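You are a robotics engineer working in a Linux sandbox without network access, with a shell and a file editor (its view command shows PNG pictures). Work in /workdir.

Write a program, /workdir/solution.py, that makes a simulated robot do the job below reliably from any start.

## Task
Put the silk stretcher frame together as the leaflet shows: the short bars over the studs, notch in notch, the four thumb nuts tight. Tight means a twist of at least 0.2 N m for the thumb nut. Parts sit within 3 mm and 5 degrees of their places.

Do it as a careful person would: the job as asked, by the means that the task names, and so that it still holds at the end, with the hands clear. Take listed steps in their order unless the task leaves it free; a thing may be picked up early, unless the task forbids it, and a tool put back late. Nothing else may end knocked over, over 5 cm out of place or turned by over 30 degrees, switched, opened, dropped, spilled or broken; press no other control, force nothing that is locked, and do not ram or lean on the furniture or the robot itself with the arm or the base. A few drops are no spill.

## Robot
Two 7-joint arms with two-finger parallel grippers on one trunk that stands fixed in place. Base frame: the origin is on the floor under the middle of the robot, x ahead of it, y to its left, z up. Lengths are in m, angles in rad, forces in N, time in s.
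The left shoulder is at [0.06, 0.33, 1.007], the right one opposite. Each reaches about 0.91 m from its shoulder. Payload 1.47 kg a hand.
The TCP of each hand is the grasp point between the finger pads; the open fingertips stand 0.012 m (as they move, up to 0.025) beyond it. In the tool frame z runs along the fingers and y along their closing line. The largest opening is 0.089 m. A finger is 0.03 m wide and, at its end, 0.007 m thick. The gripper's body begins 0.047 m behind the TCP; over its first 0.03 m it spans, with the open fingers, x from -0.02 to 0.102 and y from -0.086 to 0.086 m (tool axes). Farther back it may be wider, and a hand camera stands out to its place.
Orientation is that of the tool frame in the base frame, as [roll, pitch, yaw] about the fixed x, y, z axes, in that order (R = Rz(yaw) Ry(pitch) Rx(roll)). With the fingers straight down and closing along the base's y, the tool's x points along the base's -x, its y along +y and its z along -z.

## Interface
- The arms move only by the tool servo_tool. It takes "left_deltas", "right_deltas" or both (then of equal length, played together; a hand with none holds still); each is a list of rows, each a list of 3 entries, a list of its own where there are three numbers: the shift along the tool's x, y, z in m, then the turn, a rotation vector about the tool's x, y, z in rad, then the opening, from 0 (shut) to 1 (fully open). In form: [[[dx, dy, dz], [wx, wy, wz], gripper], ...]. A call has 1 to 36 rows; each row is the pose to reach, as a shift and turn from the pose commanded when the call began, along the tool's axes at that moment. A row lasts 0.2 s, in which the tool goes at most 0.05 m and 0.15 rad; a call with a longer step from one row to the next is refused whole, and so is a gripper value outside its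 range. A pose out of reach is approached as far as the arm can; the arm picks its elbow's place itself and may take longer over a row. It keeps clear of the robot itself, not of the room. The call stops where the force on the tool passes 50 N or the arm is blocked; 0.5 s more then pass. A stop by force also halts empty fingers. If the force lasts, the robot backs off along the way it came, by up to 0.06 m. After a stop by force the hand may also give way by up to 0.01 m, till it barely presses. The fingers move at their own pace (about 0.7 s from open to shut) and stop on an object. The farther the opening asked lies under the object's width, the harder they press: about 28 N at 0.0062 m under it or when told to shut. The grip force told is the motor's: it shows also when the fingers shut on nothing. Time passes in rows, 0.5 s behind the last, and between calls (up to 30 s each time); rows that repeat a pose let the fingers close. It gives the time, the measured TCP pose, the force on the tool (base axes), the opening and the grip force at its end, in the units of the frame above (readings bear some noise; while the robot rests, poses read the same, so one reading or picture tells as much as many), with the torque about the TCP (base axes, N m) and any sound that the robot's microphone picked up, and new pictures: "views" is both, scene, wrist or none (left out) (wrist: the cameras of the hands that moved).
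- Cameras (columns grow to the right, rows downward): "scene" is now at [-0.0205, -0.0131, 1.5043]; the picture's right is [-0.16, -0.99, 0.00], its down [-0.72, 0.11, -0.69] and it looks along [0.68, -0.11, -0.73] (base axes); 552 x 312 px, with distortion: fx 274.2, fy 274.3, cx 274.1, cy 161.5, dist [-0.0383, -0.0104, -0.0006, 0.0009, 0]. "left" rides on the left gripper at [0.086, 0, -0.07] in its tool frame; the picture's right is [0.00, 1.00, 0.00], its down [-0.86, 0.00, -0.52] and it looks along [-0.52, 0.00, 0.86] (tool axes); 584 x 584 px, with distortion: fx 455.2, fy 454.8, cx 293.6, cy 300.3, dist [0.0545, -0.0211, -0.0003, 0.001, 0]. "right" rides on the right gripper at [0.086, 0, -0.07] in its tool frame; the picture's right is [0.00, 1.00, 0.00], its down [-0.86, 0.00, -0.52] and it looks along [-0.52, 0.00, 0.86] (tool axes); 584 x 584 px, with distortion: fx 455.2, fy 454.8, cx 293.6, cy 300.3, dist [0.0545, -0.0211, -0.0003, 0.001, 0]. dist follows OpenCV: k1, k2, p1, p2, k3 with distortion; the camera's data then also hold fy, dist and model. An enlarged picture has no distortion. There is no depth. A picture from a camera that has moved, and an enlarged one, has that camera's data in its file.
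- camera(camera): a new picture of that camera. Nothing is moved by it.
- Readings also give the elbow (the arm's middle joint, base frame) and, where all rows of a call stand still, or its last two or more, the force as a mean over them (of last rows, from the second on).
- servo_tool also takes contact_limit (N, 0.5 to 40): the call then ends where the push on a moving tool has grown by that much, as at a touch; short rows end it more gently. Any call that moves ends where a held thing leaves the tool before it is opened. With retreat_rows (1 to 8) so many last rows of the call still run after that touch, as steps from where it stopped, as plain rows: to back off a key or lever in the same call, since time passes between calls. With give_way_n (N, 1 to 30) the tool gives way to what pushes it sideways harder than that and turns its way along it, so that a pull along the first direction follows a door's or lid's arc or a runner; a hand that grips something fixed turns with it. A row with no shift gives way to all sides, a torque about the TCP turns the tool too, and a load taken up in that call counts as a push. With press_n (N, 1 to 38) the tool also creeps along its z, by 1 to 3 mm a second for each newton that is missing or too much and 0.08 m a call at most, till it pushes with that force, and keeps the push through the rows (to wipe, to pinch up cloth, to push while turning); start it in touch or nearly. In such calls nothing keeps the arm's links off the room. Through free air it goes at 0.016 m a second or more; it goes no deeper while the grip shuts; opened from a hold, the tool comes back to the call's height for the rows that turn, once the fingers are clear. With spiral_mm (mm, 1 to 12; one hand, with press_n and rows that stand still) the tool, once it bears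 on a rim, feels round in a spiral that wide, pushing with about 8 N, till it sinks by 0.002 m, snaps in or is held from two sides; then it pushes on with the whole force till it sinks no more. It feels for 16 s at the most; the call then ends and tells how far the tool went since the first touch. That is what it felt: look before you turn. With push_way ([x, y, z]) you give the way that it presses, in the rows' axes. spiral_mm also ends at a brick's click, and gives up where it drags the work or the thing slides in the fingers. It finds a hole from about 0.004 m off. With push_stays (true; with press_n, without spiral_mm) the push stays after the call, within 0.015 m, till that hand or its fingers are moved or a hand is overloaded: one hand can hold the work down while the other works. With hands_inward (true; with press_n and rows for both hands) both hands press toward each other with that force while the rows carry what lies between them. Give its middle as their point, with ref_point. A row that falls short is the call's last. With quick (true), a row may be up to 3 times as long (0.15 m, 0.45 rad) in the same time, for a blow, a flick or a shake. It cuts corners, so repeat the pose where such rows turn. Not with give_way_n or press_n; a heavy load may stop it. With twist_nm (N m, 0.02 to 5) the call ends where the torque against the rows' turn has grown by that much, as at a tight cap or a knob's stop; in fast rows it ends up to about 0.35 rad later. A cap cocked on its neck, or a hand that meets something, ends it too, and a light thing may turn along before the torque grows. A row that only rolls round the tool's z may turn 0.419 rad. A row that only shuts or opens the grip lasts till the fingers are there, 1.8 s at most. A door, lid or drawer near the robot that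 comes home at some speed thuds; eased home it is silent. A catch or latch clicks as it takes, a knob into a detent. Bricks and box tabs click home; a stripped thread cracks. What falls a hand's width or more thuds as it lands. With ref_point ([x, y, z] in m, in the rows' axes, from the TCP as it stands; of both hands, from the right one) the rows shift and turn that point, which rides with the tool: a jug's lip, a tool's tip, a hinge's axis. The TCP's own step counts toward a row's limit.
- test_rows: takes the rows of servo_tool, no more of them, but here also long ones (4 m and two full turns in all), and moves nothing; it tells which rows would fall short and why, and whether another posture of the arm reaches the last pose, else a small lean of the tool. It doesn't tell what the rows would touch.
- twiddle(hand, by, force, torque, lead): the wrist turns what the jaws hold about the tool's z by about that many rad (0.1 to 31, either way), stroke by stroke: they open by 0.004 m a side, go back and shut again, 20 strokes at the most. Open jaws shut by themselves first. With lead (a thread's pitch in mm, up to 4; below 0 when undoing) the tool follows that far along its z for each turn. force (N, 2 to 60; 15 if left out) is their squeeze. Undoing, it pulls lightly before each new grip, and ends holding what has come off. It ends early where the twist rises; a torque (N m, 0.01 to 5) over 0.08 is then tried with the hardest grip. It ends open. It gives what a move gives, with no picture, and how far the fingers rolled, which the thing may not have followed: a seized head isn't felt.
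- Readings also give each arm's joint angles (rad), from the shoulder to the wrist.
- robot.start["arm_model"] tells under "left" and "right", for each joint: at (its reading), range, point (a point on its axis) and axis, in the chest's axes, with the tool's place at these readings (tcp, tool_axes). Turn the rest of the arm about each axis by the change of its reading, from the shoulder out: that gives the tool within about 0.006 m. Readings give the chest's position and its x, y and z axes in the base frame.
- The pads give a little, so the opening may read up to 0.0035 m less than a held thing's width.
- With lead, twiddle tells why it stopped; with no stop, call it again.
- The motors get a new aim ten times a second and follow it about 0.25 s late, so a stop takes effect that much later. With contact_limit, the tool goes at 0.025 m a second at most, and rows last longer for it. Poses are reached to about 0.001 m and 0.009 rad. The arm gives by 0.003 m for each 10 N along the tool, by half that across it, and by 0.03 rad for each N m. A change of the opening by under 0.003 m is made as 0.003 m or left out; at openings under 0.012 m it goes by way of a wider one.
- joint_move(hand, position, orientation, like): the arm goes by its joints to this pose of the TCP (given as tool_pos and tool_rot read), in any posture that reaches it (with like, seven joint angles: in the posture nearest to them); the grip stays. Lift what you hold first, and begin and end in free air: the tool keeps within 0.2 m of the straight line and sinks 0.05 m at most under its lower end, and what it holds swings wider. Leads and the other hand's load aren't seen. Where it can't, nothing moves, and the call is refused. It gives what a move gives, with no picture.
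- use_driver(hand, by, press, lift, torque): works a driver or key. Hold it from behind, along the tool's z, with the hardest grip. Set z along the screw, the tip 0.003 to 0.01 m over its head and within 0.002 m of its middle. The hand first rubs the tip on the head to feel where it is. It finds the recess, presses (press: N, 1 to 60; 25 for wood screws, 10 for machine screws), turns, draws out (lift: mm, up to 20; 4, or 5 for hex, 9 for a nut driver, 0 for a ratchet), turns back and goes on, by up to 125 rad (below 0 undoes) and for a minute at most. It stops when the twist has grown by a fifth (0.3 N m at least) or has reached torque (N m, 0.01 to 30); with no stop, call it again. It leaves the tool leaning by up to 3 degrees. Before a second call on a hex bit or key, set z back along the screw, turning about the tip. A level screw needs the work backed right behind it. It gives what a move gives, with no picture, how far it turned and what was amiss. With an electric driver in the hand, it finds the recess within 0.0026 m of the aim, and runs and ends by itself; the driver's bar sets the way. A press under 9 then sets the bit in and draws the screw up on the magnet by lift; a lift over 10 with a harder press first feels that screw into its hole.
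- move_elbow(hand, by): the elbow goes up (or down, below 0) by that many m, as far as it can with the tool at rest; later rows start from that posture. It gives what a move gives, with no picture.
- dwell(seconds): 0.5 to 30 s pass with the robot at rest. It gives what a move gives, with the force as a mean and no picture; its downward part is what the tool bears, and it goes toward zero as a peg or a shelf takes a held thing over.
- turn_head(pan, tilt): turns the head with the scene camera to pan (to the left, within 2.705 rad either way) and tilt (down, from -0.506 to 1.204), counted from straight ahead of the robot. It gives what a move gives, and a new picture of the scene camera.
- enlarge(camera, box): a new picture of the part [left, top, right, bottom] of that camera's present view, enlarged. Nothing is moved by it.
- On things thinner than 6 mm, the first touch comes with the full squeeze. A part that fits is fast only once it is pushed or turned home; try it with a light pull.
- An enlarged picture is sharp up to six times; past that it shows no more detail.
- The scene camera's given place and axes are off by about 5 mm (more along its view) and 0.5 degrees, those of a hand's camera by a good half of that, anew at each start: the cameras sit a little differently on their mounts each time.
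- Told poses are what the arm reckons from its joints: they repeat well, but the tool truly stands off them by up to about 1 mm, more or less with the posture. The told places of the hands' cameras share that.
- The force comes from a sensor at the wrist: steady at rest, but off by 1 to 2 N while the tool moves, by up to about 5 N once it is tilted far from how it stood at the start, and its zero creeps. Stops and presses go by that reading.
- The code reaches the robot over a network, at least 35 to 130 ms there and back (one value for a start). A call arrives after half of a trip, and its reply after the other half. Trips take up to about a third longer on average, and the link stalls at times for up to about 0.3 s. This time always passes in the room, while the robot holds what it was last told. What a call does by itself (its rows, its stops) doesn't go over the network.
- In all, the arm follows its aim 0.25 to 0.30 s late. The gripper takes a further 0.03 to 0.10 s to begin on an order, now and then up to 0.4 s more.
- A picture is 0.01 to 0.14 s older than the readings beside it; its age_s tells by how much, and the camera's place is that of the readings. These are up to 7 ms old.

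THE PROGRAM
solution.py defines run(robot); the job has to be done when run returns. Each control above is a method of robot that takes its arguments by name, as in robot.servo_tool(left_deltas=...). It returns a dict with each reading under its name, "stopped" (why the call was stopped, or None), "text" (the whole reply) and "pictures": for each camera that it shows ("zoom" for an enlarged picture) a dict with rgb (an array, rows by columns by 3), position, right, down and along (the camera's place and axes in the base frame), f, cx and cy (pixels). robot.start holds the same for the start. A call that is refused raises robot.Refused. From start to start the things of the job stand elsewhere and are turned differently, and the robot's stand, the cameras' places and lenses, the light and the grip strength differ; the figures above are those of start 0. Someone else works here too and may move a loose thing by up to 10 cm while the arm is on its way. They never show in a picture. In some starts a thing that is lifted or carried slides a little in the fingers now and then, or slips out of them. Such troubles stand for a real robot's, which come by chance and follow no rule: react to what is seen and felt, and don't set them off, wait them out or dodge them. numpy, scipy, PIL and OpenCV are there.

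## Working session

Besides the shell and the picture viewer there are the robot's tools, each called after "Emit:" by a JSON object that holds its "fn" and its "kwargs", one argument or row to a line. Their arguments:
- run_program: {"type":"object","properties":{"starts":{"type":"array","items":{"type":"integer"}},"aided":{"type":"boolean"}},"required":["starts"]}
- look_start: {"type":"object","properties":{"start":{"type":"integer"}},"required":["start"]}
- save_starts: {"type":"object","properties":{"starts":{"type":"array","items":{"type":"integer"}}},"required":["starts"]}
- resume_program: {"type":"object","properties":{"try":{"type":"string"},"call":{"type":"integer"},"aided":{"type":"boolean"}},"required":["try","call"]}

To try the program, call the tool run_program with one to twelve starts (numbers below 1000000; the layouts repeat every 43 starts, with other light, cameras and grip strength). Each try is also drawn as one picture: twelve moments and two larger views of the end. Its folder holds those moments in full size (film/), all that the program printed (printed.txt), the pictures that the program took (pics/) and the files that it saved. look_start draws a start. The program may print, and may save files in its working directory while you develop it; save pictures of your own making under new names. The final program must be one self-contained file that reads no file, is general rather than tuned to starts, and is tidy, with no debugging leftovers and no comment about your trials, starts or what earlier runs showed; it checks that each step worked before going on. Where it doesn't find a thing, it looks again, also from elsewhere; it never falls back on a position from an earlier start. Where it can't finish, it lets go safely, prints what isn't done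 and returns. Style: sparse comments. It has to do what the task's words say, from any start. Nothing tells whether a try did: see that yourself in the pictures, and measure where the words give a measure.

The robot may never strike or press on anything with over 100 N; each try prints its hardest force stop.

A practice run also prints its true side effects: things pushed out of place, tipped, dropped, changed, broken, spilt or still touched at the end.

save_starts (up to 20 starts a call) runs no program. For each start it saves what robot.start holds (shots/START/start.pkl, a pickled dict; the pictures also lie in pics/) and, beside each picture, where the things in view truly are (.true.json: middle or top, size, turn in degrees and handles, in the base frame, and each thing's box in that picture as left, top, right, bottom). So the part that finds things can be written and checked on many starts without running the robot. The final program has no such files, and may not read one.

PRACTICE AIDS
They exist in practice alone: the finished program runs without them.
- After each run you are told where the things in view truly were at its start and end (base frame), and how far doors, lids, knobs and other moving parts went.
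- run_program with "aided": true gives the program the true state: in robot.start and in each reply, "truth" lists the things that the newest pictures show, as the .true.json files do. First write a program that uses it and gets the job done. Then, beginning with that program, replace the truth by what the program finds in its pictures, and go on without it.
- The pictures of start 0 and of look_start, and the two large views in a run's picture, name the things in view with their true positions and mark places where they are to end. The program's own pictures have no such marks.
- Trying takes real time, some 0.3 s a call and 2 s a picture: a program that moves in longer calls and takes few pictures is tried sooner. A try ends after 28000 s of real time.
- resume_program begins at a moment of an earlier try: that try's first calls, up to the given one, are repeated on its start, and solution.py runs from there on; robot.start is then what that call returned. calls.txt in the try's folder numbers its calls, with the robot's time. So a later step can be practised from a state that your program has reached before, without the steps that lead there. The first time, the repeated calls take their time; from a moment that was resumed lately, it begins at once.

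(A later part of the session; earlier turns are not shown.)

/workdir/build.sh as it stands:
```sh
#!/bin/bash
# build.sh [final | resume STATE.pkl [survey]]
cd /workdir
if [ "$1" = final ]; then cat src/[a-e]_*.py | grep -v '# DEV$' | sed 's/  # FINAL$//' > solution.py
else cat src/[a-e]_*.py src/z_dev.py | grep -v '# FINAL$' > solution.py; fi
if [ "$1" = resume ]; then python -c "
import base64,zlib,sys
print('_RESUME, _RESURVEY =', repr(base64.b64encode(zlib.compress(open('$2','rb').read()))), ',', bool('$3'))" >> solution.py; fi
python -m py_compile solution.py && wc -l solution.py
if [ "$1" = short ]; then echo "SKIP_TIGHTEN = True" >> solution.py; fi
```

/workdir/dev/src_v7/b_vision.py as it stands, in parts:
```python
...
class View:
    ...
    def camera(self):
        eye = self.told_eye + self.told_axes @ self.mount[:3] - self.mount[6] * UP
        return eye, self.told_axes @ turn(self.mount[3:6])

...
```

```bash
cd /workdir && grep -B9 -A2 "met something" runs/043_start3030/notes.txt | cut -c1-220; echo; grep -h -B1 "SETBACK.*not where" runs/043_*/notes.txt | grep expect | cut -c1-120; echo; grep -B8 "in the way" runs/043_start3029/notes.txt | grep -v " pic " | cut -c1-170; echo; grep -c " pull " runs/043_*/notes.txt | grep -v ":0"; grep -h " press " runs/043_*/notes.txt | awk '$4>1' | cut -c1-60 | paste -sd'|'; for d in runs/043_*; do grep racking $d/notes.txt | tail -1 | awk '{printf "%s ", $4}'; done
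```

```text
 181.9 c104 pic v032
 181.9 c104 expect short [ 0.72  0.06  0.54 -1.11  1.52  0.  ] 1.00/1.00/1.00/-/-/-
 181.9 c104 mark
 184.2 c106 pic v033
 184.2 c106 expect long [-0.16  0.11  0.    0.82  0.    0.  ] 1.00/1.00/1.00/1.00/1.00/1.00
 184.2 c106 expect long [-0.29 -0.14  0.    0.71  0.    0.  ] 1.00/1.00/0.94/0.97/0.63/1.00
 184.2 c106 pair 0.34
 184.2 c106 take left short [380.38 247.41   0.  ] -> [417.61  65.09   0.  ] cost 0.1 shift 0 lean 0.0 space 0.039
 193.3 c109 STOPPED stopped in row 9 (left hand): the arm was blocked (forearm on something outside); the commanded pose is now the measured one
 196.3 c109 SETBACK the left arm met something on its way
 198.8 c111 mark
 202.4 c113 pic v034

 191.6 c101 expect short [ -0.82   7.26   0.   -48.     0.     0.  ] 0.00/0.04/-/0.00/0.00/0.00
 413.7 c228 expect nut [-5.06  1.13  0.    0.    0.    0.  ] 0.29/0.30
  68.4 c33 expect nut [7.27 0.69 0.   0.   0.   0.  ] 0.06/0.00
 150.6 c82 expect short [  7.09  -2.57   0.   -21.19   0.     0.  ] 0.00/0.00/-/0.00/0.00/0.40
 464.8 c249 expect nut [-2.24  2.92  0.    0.    0.    0.  ] 0.08/0.25
 191.3 c106 expect short [ -5.02   0.26   0.   -48.     0.     0.  ] 0.02/0.00/0.00/-/0.00/0.00
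  86.8 c41 expect short [  3.41   0.92   0.   -12.     0.     0.  ] 0.00/0.00/-/0.00/0.00/0.00

 825.1 c430 survey 4 8 s[562, 46, 0, 3138, 0, 0] l[626, -69, 0, 4703, 0, 0] l[495, -69, 0, 4707, 0, 0] n[497, 45, 24, 4060, 0, 0] n[628, 46, 24, 4172, 0, 0] s[559, -183, 
 825.1 c430 mark
 825.1 c430 mark
 825.1 c430 take right nut [ 521.26 -295.21   15.  ] -> [ 550.   -309.76   16.16] cost 3.1 shift -0.004 lean -0.2 space 0.052
 834.1 c432 expect nut [-0.59  0.2   0.    0.    0.    0.  ] 1.00/0.85
 839.1 c435 closed right nut w 24.9 28.0 [ 0.31  0.27 -0.07] [-0.1   0.2   0.18  1.88 -0.02  1.27  0.09]
 849.9 c439 put 11.6
 849.9 c439 SETBACK something is in the way of the thumb nut

runs/043_start3040/notes.txt:1
 302.3 c163 press 1.78 [-0.2, 0.0, -1.4]| 282.8 c151 press 1.75 [0.1, 0.3, -0.8]| 306.9 c165 press 1.09 [0.1, -0.2, 0.1]| 308.1 c166 press 1.09 [0.3, -0.2, 0.2]| 309.3 c167 press 1.19 [0.2, -0.3, 0.2]| 344.1 c188 press 1.04 [-0.1, -0.2, 0.2]| 345.2 c189 press 1.04 [0.0, -0.2, 0.3]| 346.4 c190 press 1.04 [0.4, -0.1, 0.1]| 694.1 c359 press 1.15 [0.4, 0.2, 0.3]| 695.3 c360 press 1.15 [0.3, 0.2, 0.5]| 696.4 c361 press 1.15 [0.3, 0.2, 0.6]| 408.4 c220 press 2.05 [-0.5, 0.8, -2.3]| 264.9 c143 press 2.80 [0.0, -0.2, -0.1]| 266.4 c144 press 2.90 [0.1, -0.3, -0.4]| 267.7 c145 press 2.90 [-0.2, -0.2, -0.4]| 276.0 c151 press 7.11 [0.0, -0.2, -0.6]| 328.1 c185 press 1.53 [0.1, 0.2, -1.7]| 314.2 c173 press 3.08 [-0.1, 0.0, 0.0]| 315.5 c174 press 2.28 [0.0, 0.2, -0.2]
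-0.5 0.2 0.4 -20.5 2.7 1.0 -3.5 4.1 10.1 3.2 -1.4 -14.0 
```

```bash
cd /workdir && sed -n 100,114p runs/043_start3030/calls.txt | paste -sd';'; grep "twisted\|closed\|racking\|site" runs/043_start3030/notes.txt | cut -c1-170; ls runs/043_start3030/film; grep -l "blocked" runs/*/notes.txt; grep -h "blocked" runs/*/notes.txt | cut -c1-140
```

```text
100 175.4 s dwell;101 179.3 s servo_tool;102 180.3 s servo_tool;103 181.9 s servo_tool;104 182.0 s camera;105 184.2 s servo_tool;106 184.3 s camera;107 188.0 s servo_tool;108 193.3 s servo_tool;109 196.3 s servo_tool;110 197.4 s servo_tool;111 198.8 s servo_tool;112 202.4 s servo_tool;113 202.5 s camera;114 204.8 s servo_tool
  63.6 c31 site [418. -50.   0.] front 0.288 cost 2.0
  77.5 c36 closed right nut w 26.9 22.7 [-0.3   0.19  0.48] [ 0.12 -0.13  0.69  2.26  0.1   0.98 -0.04]
  98.5 c49 closed right nut w 26.4 22.9 [0.11 0.3  0.32] [-0.09 -0.43  0.47  2.53  0.23  1.02 -0.3 ]
 119.2 c62 closed right long w 28.1 23.3 [ 0.02 -0.57 -0.6 ] [ 0.11  0.04  0.5   2.11 -0.03  0.99 -0.91]
 145.2 c78 closed right long w 28.1 23.1 [ 0.23 -0.04 -0.23] [ 0.09  0.28  0.54  1.85 -0.16  1.06 -0.84]
 168.4 c94 closed right short w 28.1 23.3 [0.03 0.07 0.27] [-0.23 -0.25  0.39  2.4   0.11  0.98 -0.06]
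 204.8 c114 twisted left [0.35 0.11 0.25] [ 2.72 -1.28 -0.68  1.74 -0.98  2.33 -1.54] True False
 208.8 c116 untwisted left [0.33 0.11 0.22] [ 0.98 -0.44 -0.21  2.02 -0.09  1.55 -2.45]
 259.9 c138 closed left short w 28.1 23.0 [0.51 0.15 0.77] [ 0.45 -0.53 -0.35  2.62 -0.2   1.03 -1.39]
 289.8 c155 closed right nut w 26.4 22.8 [ 0.46 -0.41  0.54] [-0.08 -0.46  0.08  2.59  0.04  1.02 -0.04]
 317.5 c173 closed right nut w 25.9 22.8 [-0.02  0.09  0.44] [-0.06  0.02 -0.01  2.13  0.    0.99 -0.07]
 349.7 c191 closed left nut w 24.7 22.6 [ 0.45 -0.34 -0.  ] [ 0.46 -0.09  0.    2.25  0.    0.98 -0.05]
 376.0 c208 closed left nut w 25.2 22.4 [-0.25 -0.47  0.28] [ 0.36 -0.17 -0.02  2.34 -0.    0.97  0.07]
 403.7 c224 racking -11.6 right
 411.1 c229 closed right short w 28.1 22.9 [-0.14  0.15 -0.26] [ 0.92 -0.23 -0.47  2.37 -0.12  0.98  0.54]
 523.4 c280 twisted left [0.35 0.07 0.09] [-0.33 -0.47  0.92  2.25  0.39  1.22  1.16] False False
 528.9 c282 untwisted left [0.33 0.06 0.22] [ 0.93 -0.33 -0.12  1.94 -0.04  1.53 -1.24]
 641.2 c326 closed left short w 28.1 23.0 [ 0.12 -0.29  0.1 ] [ 0.83 -0.04 -0.19  2.2  -0.01  0.98  0.63]
 867.4 c419 racking -20.5 right
00_0s.png
01_46s.png
02_78s.png
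03_114s.png
04_161s.png
05_205s.png
06_289s.png
07_364s.png
08_518s.png
09_721s.png
10_809s.png
11_897s.png
runs/043_start3030/notes.txt
 193.3 c109 STOPPED stopped in row 9 (left hand): the arm was blocked (forearm on something outside); the commanded pose is now the measured
```

```bash
cd /workdir && cat > solution.py <<'EOF'
def run(robot):
    r = robot.start
    for k in ("left_tool_pos", "left_tool_rot", "left_joint angles", "left_elbow", "left_force", "right_tool_pos", "right_elbow", "stopped"):
        print(k, r[k])
    robot.camera(camera="scene")
    robot.turn_head(pan=0.7, tilt=0.9)
EOF
```

```text
(no output)
```

Emit:
{"fn": "resume_program", "kwargs": {
  "try": "043_start3030",
  "call": 109
}}

```text
start 3030: the program ran to its end; ended at 198 s after 2 calls; force stops 0; side effects: none; picture: runs/044_start3030/film.png
truly, at the start (base frame, m): long frame bar middle [0.506, -0.039, 0.914], turned -92.0 degrees; long frame bar middle [0.445, -0.063, 0.914], turned -92.0 degrees; short frame bar middle [0.381, 0.247, 0.909], turned -94.0 degrees; short frame bar middle [0.441, -0.266, 0.909], turned 8.0 degrees; thumb nut middle [0.444, 0.134, 0.907], turned 76.0 degrees; thumb nut middle [0.523, -0.361, 0.907], turned -165.0 degrees; thumb nut middle [0.349, -0.017, 0.907], turned 40.0 degrees; thumb nut middle [0.375, -0.193, 0.907], turned -160.0 degrees; frame leaflet middle [0.699, -0.15, 1.02], turned -90.0 degrees
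truly, at the end (base frame, m): long frame bar middle [0.484, -0.05, 0.914], turned -90.0 degrees; long frame bar middle [0.354, -0.051, 0.914], turned -90.0 degrees; short frame bar middle [0.374, 0.304, 0.909], turned -94.0 degrees; short frame bar middle [0.42, -0.165, 0.909], turned 0.0 degrees; thumb nut middle [0.444, 0.134, 0.907], turned 76.0 degrees; thumb nut middle [0.523, -0.361, 0.907], turned -165.0 degrees; thumb nut middle [0.444, 0.195, 0.907], turned 54.0 degrees; thumb nut middle [0.384, -0.33, 0.907], turned 169.0 degrees
left_tool_pos [0.3751, 0.2736, 0.9881]
left_tool_rot [-3.134, 0.01, -1.354]
left_joint angles [2.004, -1.665, -0.826, 2.328, -1.084, 2.169, -0.052]
left_elbow [0.2191, 0.582, 1.015]
left_force [0.2, 0.2, 0.7]
right_tool_pos [0.3005, -0.5205, 1.1005]
right_elbow [-0.038, -0.271, 1.2822]
stopped stopped in row 9 (left hand): the arm was blocked (forearm on something outside); the commanded pose is now the measured one
```

```bash
cd /workdir && ./build.sh final && ls runs/044_start3030/pics && python - <<'EOF'
import glob, re, numpy as np
rows = []
for f in sorted(glob.glob('runs/03[3-7]_*/notes.txt') + glob.glob('runs/043_*/notes.txt')):
    for line in open(f):
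        if " closed " in line:
            rows.append(np.array(re.findall(r'\[([^\]]*)\]', line)[1].split(), float))
rows = np.array(rows)
np.set_printoptions(precision=2, suppress=True, linewidth=200)
print(len(rows)); print(np.percentile(rows, [0, 1, 5, 50, 95, 99, 100], axis=0))
print(rows[np.argsort(rows[:, 1])[:10]])
EOF
grep -h "twisted left\|twisted right" runs/043_*/notes.txt | grep -v untwisted | cut -c14-130 | sort -t'[' -k3 | awk 'NR%4==0' | head -24
```

```text
1792 solution.py
136_scene.json
136_scene.png
137_scene.json
137_scene.png
694
[[-0.73 -0.96 -1.12  0.84 -0.7   0.9  -2.76]
 [-0.43 -0.71 -0.81  1.   -0.51  0.97 -2.5 ]
 [-0.2  -0.38 -0.72  1.32 -0.26  0.97 -1.5 ]
 [ 0.39  0.14 -0.05  1.99  0.    1.03  0.  ]
 [ 1.06  0.6   0.46  2.49  0.23  1.25  0.82]
 [ 1.29  0.81  0.71  2.62  0.4   1.36  1.7 ]
 [ 1.54  0.92  0.91  2.73  0.52  1.46  2.46]]
[[ 0.57 -0.96 -0.77  2.69 -0.64  1.31  0.52]
 [ 1.14 -0.93 -0.81  2.66 -0.65  1.3   0.52]
 [ 0.46 -0.89 -0.69  2.71 -0.55  1.25  0.43]
 [ 1.16 -0.84 -0.96  2.53 -0.7   1.25  0.64]
 [ 0.41 -0.75 -0.4   2.73 -0.3   1.13  0.24]
 [ 0.25 -0.73 -0.68  2.64 -0.48  1.15  0.44]
 [ 1.01 -0.72 -0.86  2.56 -0.57  1.17  0.54]
 [ 1.31 -0.71 -0.76  2.61 -0.51  1.14 -0.59]
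 [-0.22 -0.66 -0.01  2.72 -0.    1.09  0.04]
 [ 1.25 -0.61 -0.96  2.46 -0.54  1.12  0.38]]
wisted right [ 0.58 -0.34  0.13] [ 0.86  0.26 -0.99  1.68  0.23  1.33  0.2 ] False False
isted right [ 0.51 -0.32  0.08] [ 1.08 -0.13 -1.01  2.08 -0.13  1.13  0.14] True False
wisted right [ 0.58 -0.14  0.09] [ 1.26  0.59 -1.21  1.57  0.56  1.38  1.14] False False
wisted left [0.5  0.31 0.25] [ 1.3  -0.21 -1.09  1.61 -0.19  1.63 -2.46] True False
wisted right [ 0.52 -0.16  0.08] [ 1.46  0.12 -1.16  1.95  0.13  1.15  0.26] True False
isted left [ 0.52 -0.1   0.12] [ 1.76  0.37 -1.13  1.84  0.56  0.68 -0.36] True False
sted left [0.41 0.11 0.25] [ 1.88 -0.45 -0.98  1.71 -0.37  1.69 -2.26] True False
wisted left [0.59 0.25 0.08] [ 2.22 -0.64 -1.75  1.7  -0.64  1.36 -1.07] True False
wisted left [0.35 0.11 0.25] [ 2.72 -1.28 -0.68  1.74 -0.98  2.33 -1.54] True False
wisted right [ 0.46 -0.02  0.2 ] [-0.24 -0.11  0.91  1.8  -0.07  1.22  0.69] True False
```

View /workdir/runs/044_start3030/film.png

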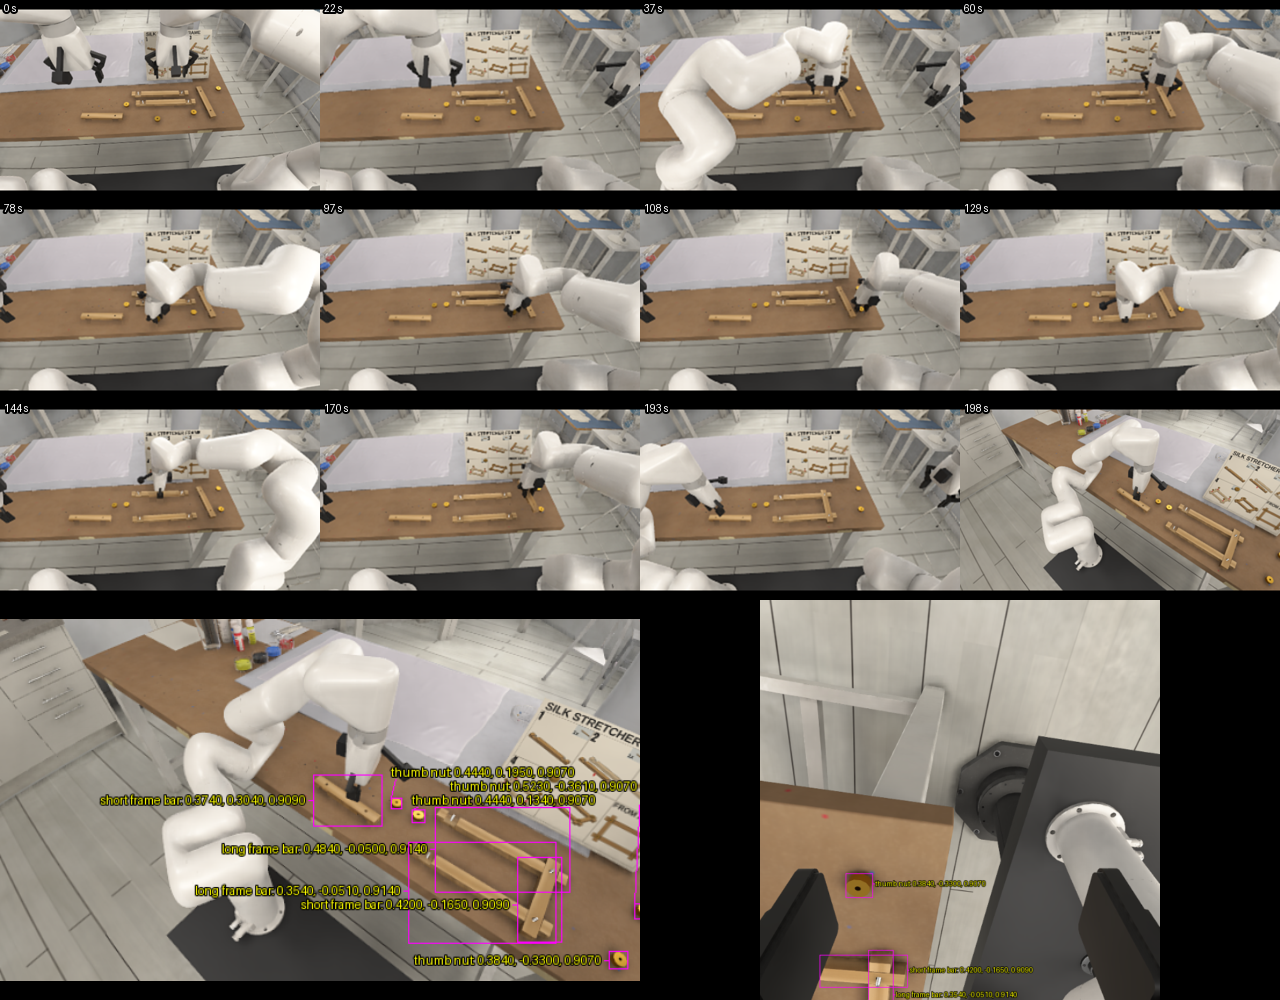

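```bash
cd /workdir && python - <<'EOF'
import glob, re, numpy as np
rows = []
for f in sorted(glob.glob('runs/03[3-7]_*/notes.txt') + glob.glob('runs/043_*/notes.txt')):
    for line in open(f):
        if " twisted " in line:
            a = [np.array(x.split(), float) for x in re.findall(r'\[([^\]]*)\]', line)]
            j = a[1]
            rows.append((1.007 + 0.293 * np.cos(j[1]) - 0.0525 * np.sin(j[1]) * np.cos(j[2]), f.split('/')[1], line.strip()))
rows.sort()
print(len(rows), np.round(np.percentile([r[0] for r in rows], [0, 1, 5, 25, 50]), 3))
for r in rows[:8]: print(f"{r[0]:.3f}", r[1], r[2][:120])
EOF
grep -n "twisted" runs/043_start3030/notes.txt | head -2 | cut -c1-120
cat > solution.py <<'EOF'
def show(tag, r):
    print(tag, r["time_s"], r["left_tool_pos"], r["left_tool_rot"], r["left_joint angles"], "elbow", r["left_elbow"], r["stopped"])
def run(robot):
    show("start", robot.start)
    r = robot.move_elbow(hand="left", by=0.3); show("up", r); print(r["text"][:300])
    r = robot.move_elbow(hand="left", by=0.3); show("up", r); print(r["text"][:300])
EOF
```

```text
162 [1.048 1.126 1.164 1.216 1.265]
1.048 033_start55 299.3 c157 twisted right [ 0.35 -0.47  0.08] [ 1.24 -1.54 -0.91  2.37 -1.03  1.99  1.11] True False
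1.119 034_start49 87.9 c39 twisted left [0.4  0.18 0.08] [ 2.05 -1.27 -1.04  2.25 -0.99  1.76 -0.31] True False
1.130 043_start3030 204.8 c114 twisted left [0.35 0.11 0.25] [ 2.72 -1.28 -0.68  1.74 -0.98  2.33 -1.54] True False
1.130 037_start60 113.1 c54 twisted left [0.45 0.11 0.25] [ 2.81 -1.27 -0.75  1.46 -1.24  2.39 -1.71] True False
1.137 037_start63 113.0 c54 twisted left [0.35 0.11 0.25] [ 2.69 -1.25 -0.7   1.73 -0.97  2.3  -1.57] True False
1.140 034_start46 114.6 c58 twisted left [0.52 0.12 0.08] [ 2.42 -1.15 -1.3   1.8  -1.1   1.72 -0.13] True False
1.150 037_start57 181.4 c100 twisted left [0.42 0.15 0.08] [ 2.12 -1.14 -1.13  2.16 -0.97  1.67 -0.3 ] True False
1.154 043_start3041 84.0 c37 twisted left [ 0.5  -0.08  0.08] [ 3.06 -1.04 -1.59  1.33 -1.05  1.67 -0.06] True False
91: 204.8 c114 twisted left [0.35 0.11 0.25] [ 2.72 -1.28 -0.68  1.74 -0.98  2.33 -1.54] True False
92: 208.8 c116 untwisted left [0.33 0.11 0.22] [ 0.98 -0.44 -0.21  2.02 -0.09  1.55 -2.45]
```

Emit:
{"fn": "resume_program", "kwargs": {
  "try": "043_start3030",
  "call": 107
}}

```text
start 3030: the program ran to its end; ended at 191 s after 2 calls; force stops 0; side effects: none; picture: runs/045_start3030/film.png
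truly, at the start (base frame, m): long frame bar middle [0.506, -0.039, 0.914], turned -92.0 degrees; long frame bar middle [0.445, -0.063, 0.914], turned -92.0 degrees; short frame bar middle [0.381, 0.247, 0.909], turned -94.0 degrees; short frame bar middle [0.441, -0.266, 0.909], turned 8.0 degrees; thumb nut middle [0.444, 0.134, 0.907], turned 76.0 degrees; thumb nut middle [0.523, -0.361, 0.907], turned -165.0 degrees; thumb nut middle [0.349, -0.017, 0.907], turned 40.0 degrees; thumb nut middle [0.375, -0.193, 0.907], turned -160.0 degrees; frame leaflet middle [0.699, -0.15, 1.02], turned -90.0 degrees
truly, at the end (base frame, m): long frame bar middle [0.484, -0.05, 0.914], turned -90.0 degrees; long frame bar middle [0.354, -0.051, 0.914], turned -90.0 degrees; short frame bar middle [0.374, 0.304, 0.909], turned -94.0 degrees; short frame bar middle [0.42, -0.165, 0.909], turned 0.0 degrees; thumb nut middle [0.444, 0.134, 0.907], turned 76.0 degrees; thumb nut middle [0.523, -0.361, 0.907], turned -165.0 degrees; thumb nut middle [0.444, 0.195, 0.907], turned 54.0 degrees; thumb nut middle [0.384, -0.33, 0.907], turned 169.0 degrees
start 188.0 [0.2999, 0.5202, 1.0989] [-3.141, -0.002, 2.169] [0.955, -1.211, -0.724, 2.093, -0.759, 2.018, 2.433] elbow [-0.062, 0.562, 1.1469] None
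up 189.9 [0.3003, 0.5206, 1.0986] [-3.138, 0.0, 2.169] [-0.141, -0.623, -0.361, 2.175, -0.206, 1.564, 1.733] elbow [-0.0729, 0.3299, 1.2729] None
time_s: 189.9
left_tool_pos: [0.3003, 0.5206, 1.0986]
left_tool_rot: [-3.138, 0.0, 2.169]
left_force: [-0.1, 0.0, 0.5]
left_torque: [0.0, -0.02, 0.0]
left_width: 0.0888
left_grip_force: 0.0
left_joint angles: [-0.141, -0.623, -0.361, 2.175, -0.206, 1.564, 1.733]
left_elbow: [-0.0729, 0.3299, 1.2729]
up 191.0 [0.2999, 0.5203, 1.0988] [-3.138, 0.002, 2.169] [-0.36, -0.59, -0.216, 2.18, -0.119, 1.545, 1.632] elbow [-0.0571, 0.2981, 1.2789] None
time_s: 191.0
left_tool_pos: [0.2999, 0.5203, 1.0988]
left_tool_rot: [-3.138, 0.002, 2.169]
left_force: [-0.3, 0.2, 0.4]
left_torque: [-0.03, -0.05, 0.01]
left_width: 0.0888
left_grip_force: 0.1
left_joint angles: [-0.36, -0.59, -0.216, 2.18, -0.119, 1.545, 1.632]
left_elbow: [-0.0571, 0.2981, 1.278
```

```bash
cd /workdir; cat build.sh; wc -l src/*; cat src/c_arm.py
```

```text
#!/bin/bash
# build.sh [final | resume STATE.pkl [survey]]
cd /workdir
if [ "$1" = final ]; then cat src/[a-e]_*.py | grep -v '# DEV$' | sed 's/  # FINAL$//' > solution.py
else cat src/[a-e]_*.py src/z_dev.py | grep -v '# FINAL$' > solution.py; fi
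if [ "$1" = resume ]; then python -c "
import base64,zlib,sys
print('_RESUME, _RESURVEY =', repr(base64.b64encode(zlib.compress(open('$2','rb').read()))), ',', bool('$3'))" >> solution.py; fi
python -m py_compile solution.py && wc -l solution.py
if [ "$1" = short ]; then echo "SKIP_TIGHTEN = True" >> solution.py; fi
   90 src/a_head.py
  651 src/b_vision.py
  178 src/c_arm.py
  206 src/d_plan.py
  709 src/e_job.py
  141 src/z_dev.py
 1975 total


class Arm:
    """One arm, with the part that it holds. A pose is (position, yaw, lean)."""

    def __init__(self, robot, name):
        self.robot, self.name = robot, name
        self.side = 1.0 if name == "left" else -1.0
        self.mount = np.r_[np.zeros(6), BENCH_HEIGHT]
        first_joint = robot.start["arm_model"][name]["point"][0]
        self.shoulder = np.array(robot.start["chest position"]) + first_joint - BENCH_HEIGHT * UP
        self.opening = FULL_OPENING
        self.load = self.load_offset = self.load_yaw = self.load_pitch = self.fit_error = None
        self.biases = []
        self.read(robot.start)
        self.aim = self.told, self.axes

    pos = property(lambda self: self.told - self.mount[6] * UP)

    def read(self, reply):
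        def get(key):
            return np.array(reply[f"{self.name}_{key}"], float)

        self.reply = reply
        self.joints, self.torque, self.width = get("joint angles"), get("torque"), float(get("width"))
        self.axes = Rotation.from_euler("xyz", get("tool_rot")).as_matrix()
        # The position readings are brought into line with the camera's told place.
        picture = (reply.get("pictures") or {}).get(self.name)
        if picture:
            self.biases.append(picture["position"] - self.axes @ CAMERA_AT - get("tool_pos"))
        self.told = get("tool_pos") + (self.biases[-1] if picture else np.mean(self.biases, axis=0))
        self.lean = np.arctan2(self.axes[2, 0], -self.axes[2, 2])
        yaw = np.arctan2(-self.axes[0, 1], self.axes[1, 1])
        self.yaw = self.unwound(self.pos, yaw, self.side * self.joints[6])
        if self.load:
            self.load.put(self.pos + self.axes @ self.load_offset, self.yaw + self.load_yaw, self.lean + self.load_pitch, self.load.roll)

    def bearing(self, pos):
        return np.arctan2(pos[1] - self.shoulder[1], pos[0] - self.shoulder[0])

    def yaw_for(self, pos, wrist):
        return self.bearing(pos) + np.pi + wrist

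    def wrist_angle(self, pos, yaw):
        return wrap(yaw - self.yaw_for(pos, 0.0))

    def unwound(self, pos, yaw, wrist=0.0):
        """The same yaw, counted so that going straight to it never crosses the last joint's stop."""
        return self.yaw_for(pos, wrist + wrap(self.wrist_angle(pos, yaw) - wrist))

    def spare_reach(self, pos, yaw=0.0, lean=0.0):
        along = tool_axes(yaw, lean)[:, 2] if lean else -UP
        span = pos - WRIST_BACK * along - self.shoulder
        axial = span @ along
        stretch = np.hypot(np.sqrt(span @ span - axial ** 2) - WRIST_ASIDE, axial)
        return min(ARM_LENGTH - stretch, self.side * pos[1] + 0.26)

    def reaches(self, point):
        return self.spare_reach(np.array([*point[:2], TRAVEL])) > 0.012

    def look(self):
        pictures = self.robot.camera(camera=self.name)["pictures"]
        self.read({**self.reply, "pictures": pictures})
        picture = pictures[self.name]
        note("pic", keep(picture, self))  # DEV
        return View(picture, self.mount)

    def row(self, shift=(0.0, 0.0, 0.0), spin=(0.0, 0.0, 0.0)):
        return [np.asarray(shift).tolist(), np.asarray(spin).tolist(), min(self.opening / FULL_OPENING, 1.0)]

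    def servo(self, rows, trust=0.0, **options):
        """Plays rows; gives whether they were stopped. Rows count from the commanded pose, so that is tracked."""
        reply = self.robot.servo_tool(**{f"{self.name}_deltas": rows}, views="none", **options)
        self.read(reply)
        pos, axes = self.aim[0] + self.aim[1] @ rows[-1][0], self.aim[1] @ turn(rows[-1][1])
        lag, twist = self.told - pos, Rotation.from_matrix(axes.T @ self.axes).as_rotvec()
        if reply["stopped"] or np.linalg.norm(lag) > 0.005:
            trust = 1.0
        self.aim = pos + trust * lag, axes @ turn(trust * twist)
        if self.load and self.width < 0.012:
            kind, self.load = self.load.kind, None
            raise Setback(f"the {NAME[kind]} slipped out of the fingers")
        return bool(reply["stopped"])

    def follow(self, poses, step, **options):
        """Goes through the poses along straight lines; gives whether it was stopped."""
        last = np.r_[self.aim[0] - self.mount[6] * UP, self.yaw, self.lean]
        path = []
        for pose in poses:
            gap = np.r_[tuple(pose)] - last
            count = int(np.ceil(max(np.linalg.norm(gap[:3]) / step, np.linalg.norm(gap[3:]) / 0.125, 1e-6)))
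            path += [last + gap * k / count for k in range(1, count + 1)]
            last = path[-1]
        path.append(last)
        while path:
            count = 1
            while count < min(len(path), 36) and abs(path[count][3] - self.yaw) < 2.8:
                count += 1
            pos, axes = self.aim
            rows = [self.row((q[:3] + self.mount[6] * UP - pos) @ axes, Rotation.from_matrix(axes.T @ tool_axes(*q[3:])).as_rotvec())
                    for q in path[:count]]
            path = path[count:]
            if self.servo(rows, 0.0 if options or path else 0.3, **options):
                return True
        return False

    def gets_to(self, *poses, step=0.04):
        if self.follow(poses, step):
            raise Setback(f"the {self.name} arm met something on its way")
        if np.linalg.norm(self.pos - poses[-1][0]) > 0.008:  # DEV
            note("stop", self.pos, poses[-1], self.joints, [l for l in self.reply["text"].splitlines() if "reach" in l])  # DEV
        return np.linalg.norm(self.pos - poses[-1][0]) <= 0.008

    def go(self, *poses, step=0.04):
        if not self.gets_to(*poses, step=step):
            raise Setback(f"the {self.name} arm fell short")

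    def is_twisted(self):
        """Whether the shoulder joints have wound up against each other. With a load, more of that is put up with."""
        return abs(self.joints[0]) > 2.5 or (abs(self.joints[2]) > 0.9 and not self.load)

    def untwist(self, pos, yaw):
        """Goes by the joints to a pose in free air, with the elbow upright; gives whether there was a way."""
        posture = [-self.side * self.bearing(pos), 0.0, 0.0, 1.6, 0.0, 1.6, self.side * self.wrist_angle(pos, yaw)]
        try:
            self.read(self.robot.joint_move(hand=self.name, position=(pos + self.mount[6] * UP).tolist(), like=posture,
                                            orientation=Rotation.from_matrix(tool_axes(yaw)).as_euler("xyz").tolist()))
        except self.robot.Refused:
            note("untwist refused", self.name, self.pos, pos, self.joints)  # DEV
            return False
        note("untwisted", self.name, self.pos, self.joints)  # DEV
        self.aim = self.told, self.axes
        return True

    def rise_to(self, height):
        if self.pos[2] < height:
            self.go((np.array([*self.pos[:2], height]), self.yaw, self.lean), step=0.015)

    def lower(self, pose, beyond=0.0, force=4.0, step=0.002):
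        """Feels its way down to the pose, or a little beyond; gives how far above the pose it ended."""
        pos, yaw, lean = pose
        self.follow([(pos - beyond * UP, yaw, lean)], step, contact_limit=force)
        return self.pos[2] - pos[2]

    def press(self, pose, force):
        """Like lower, but tries again: a brush against a stud or the pull of its thread also ends a move."""
        for _ in range(3):
            gap = self.lower(pose, 0.004, force)
            note("press", f"{gap * 1e3:.2f}", self.reply[self.name + "_force"])  # DEV
            if gap < 0.001:
                break
        return gap

    def weigh(self):
        """The downward pull on the tool at rest."""
        return -self.robot.dwell(seconds=1.0)[f"{self.name}_force"][2]

    def set_opening(self, opening):
        self.opening = opening
        self.servo([self.row()])

    def hold(self, part):
        """Notes where the part lies in the hand; from now on it rides along."""
        self.load = part.square_to(self.yaw)
        self.load_offset = (part.middle - self.pos) @ self.axes
        self.load_yaw, self.load_pitch = part.yaw - self.yaw, part.pitch - self.lean

    def pose_for(self, target, yaw, height=0.0):
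        """The pose near `yaw` that brings the held part to the target, or so much higher."""
        if target.kind != "nut":
            yaw += wrap(target.yaw - self.load_yaw - yaw, np.pi)
        lean = wrap(target.pitch - self.load_pitch)
        pos = target.middle + height * UP - tool_axes(yaw, lean) @ self.load_offset
        return pos, self.unwound(pos, yaw), lean

    def release(self, gap=0.005):
        self.load = None
        self.set_opening(min(self.width + 2 * gap, FULL_OPENING))
```

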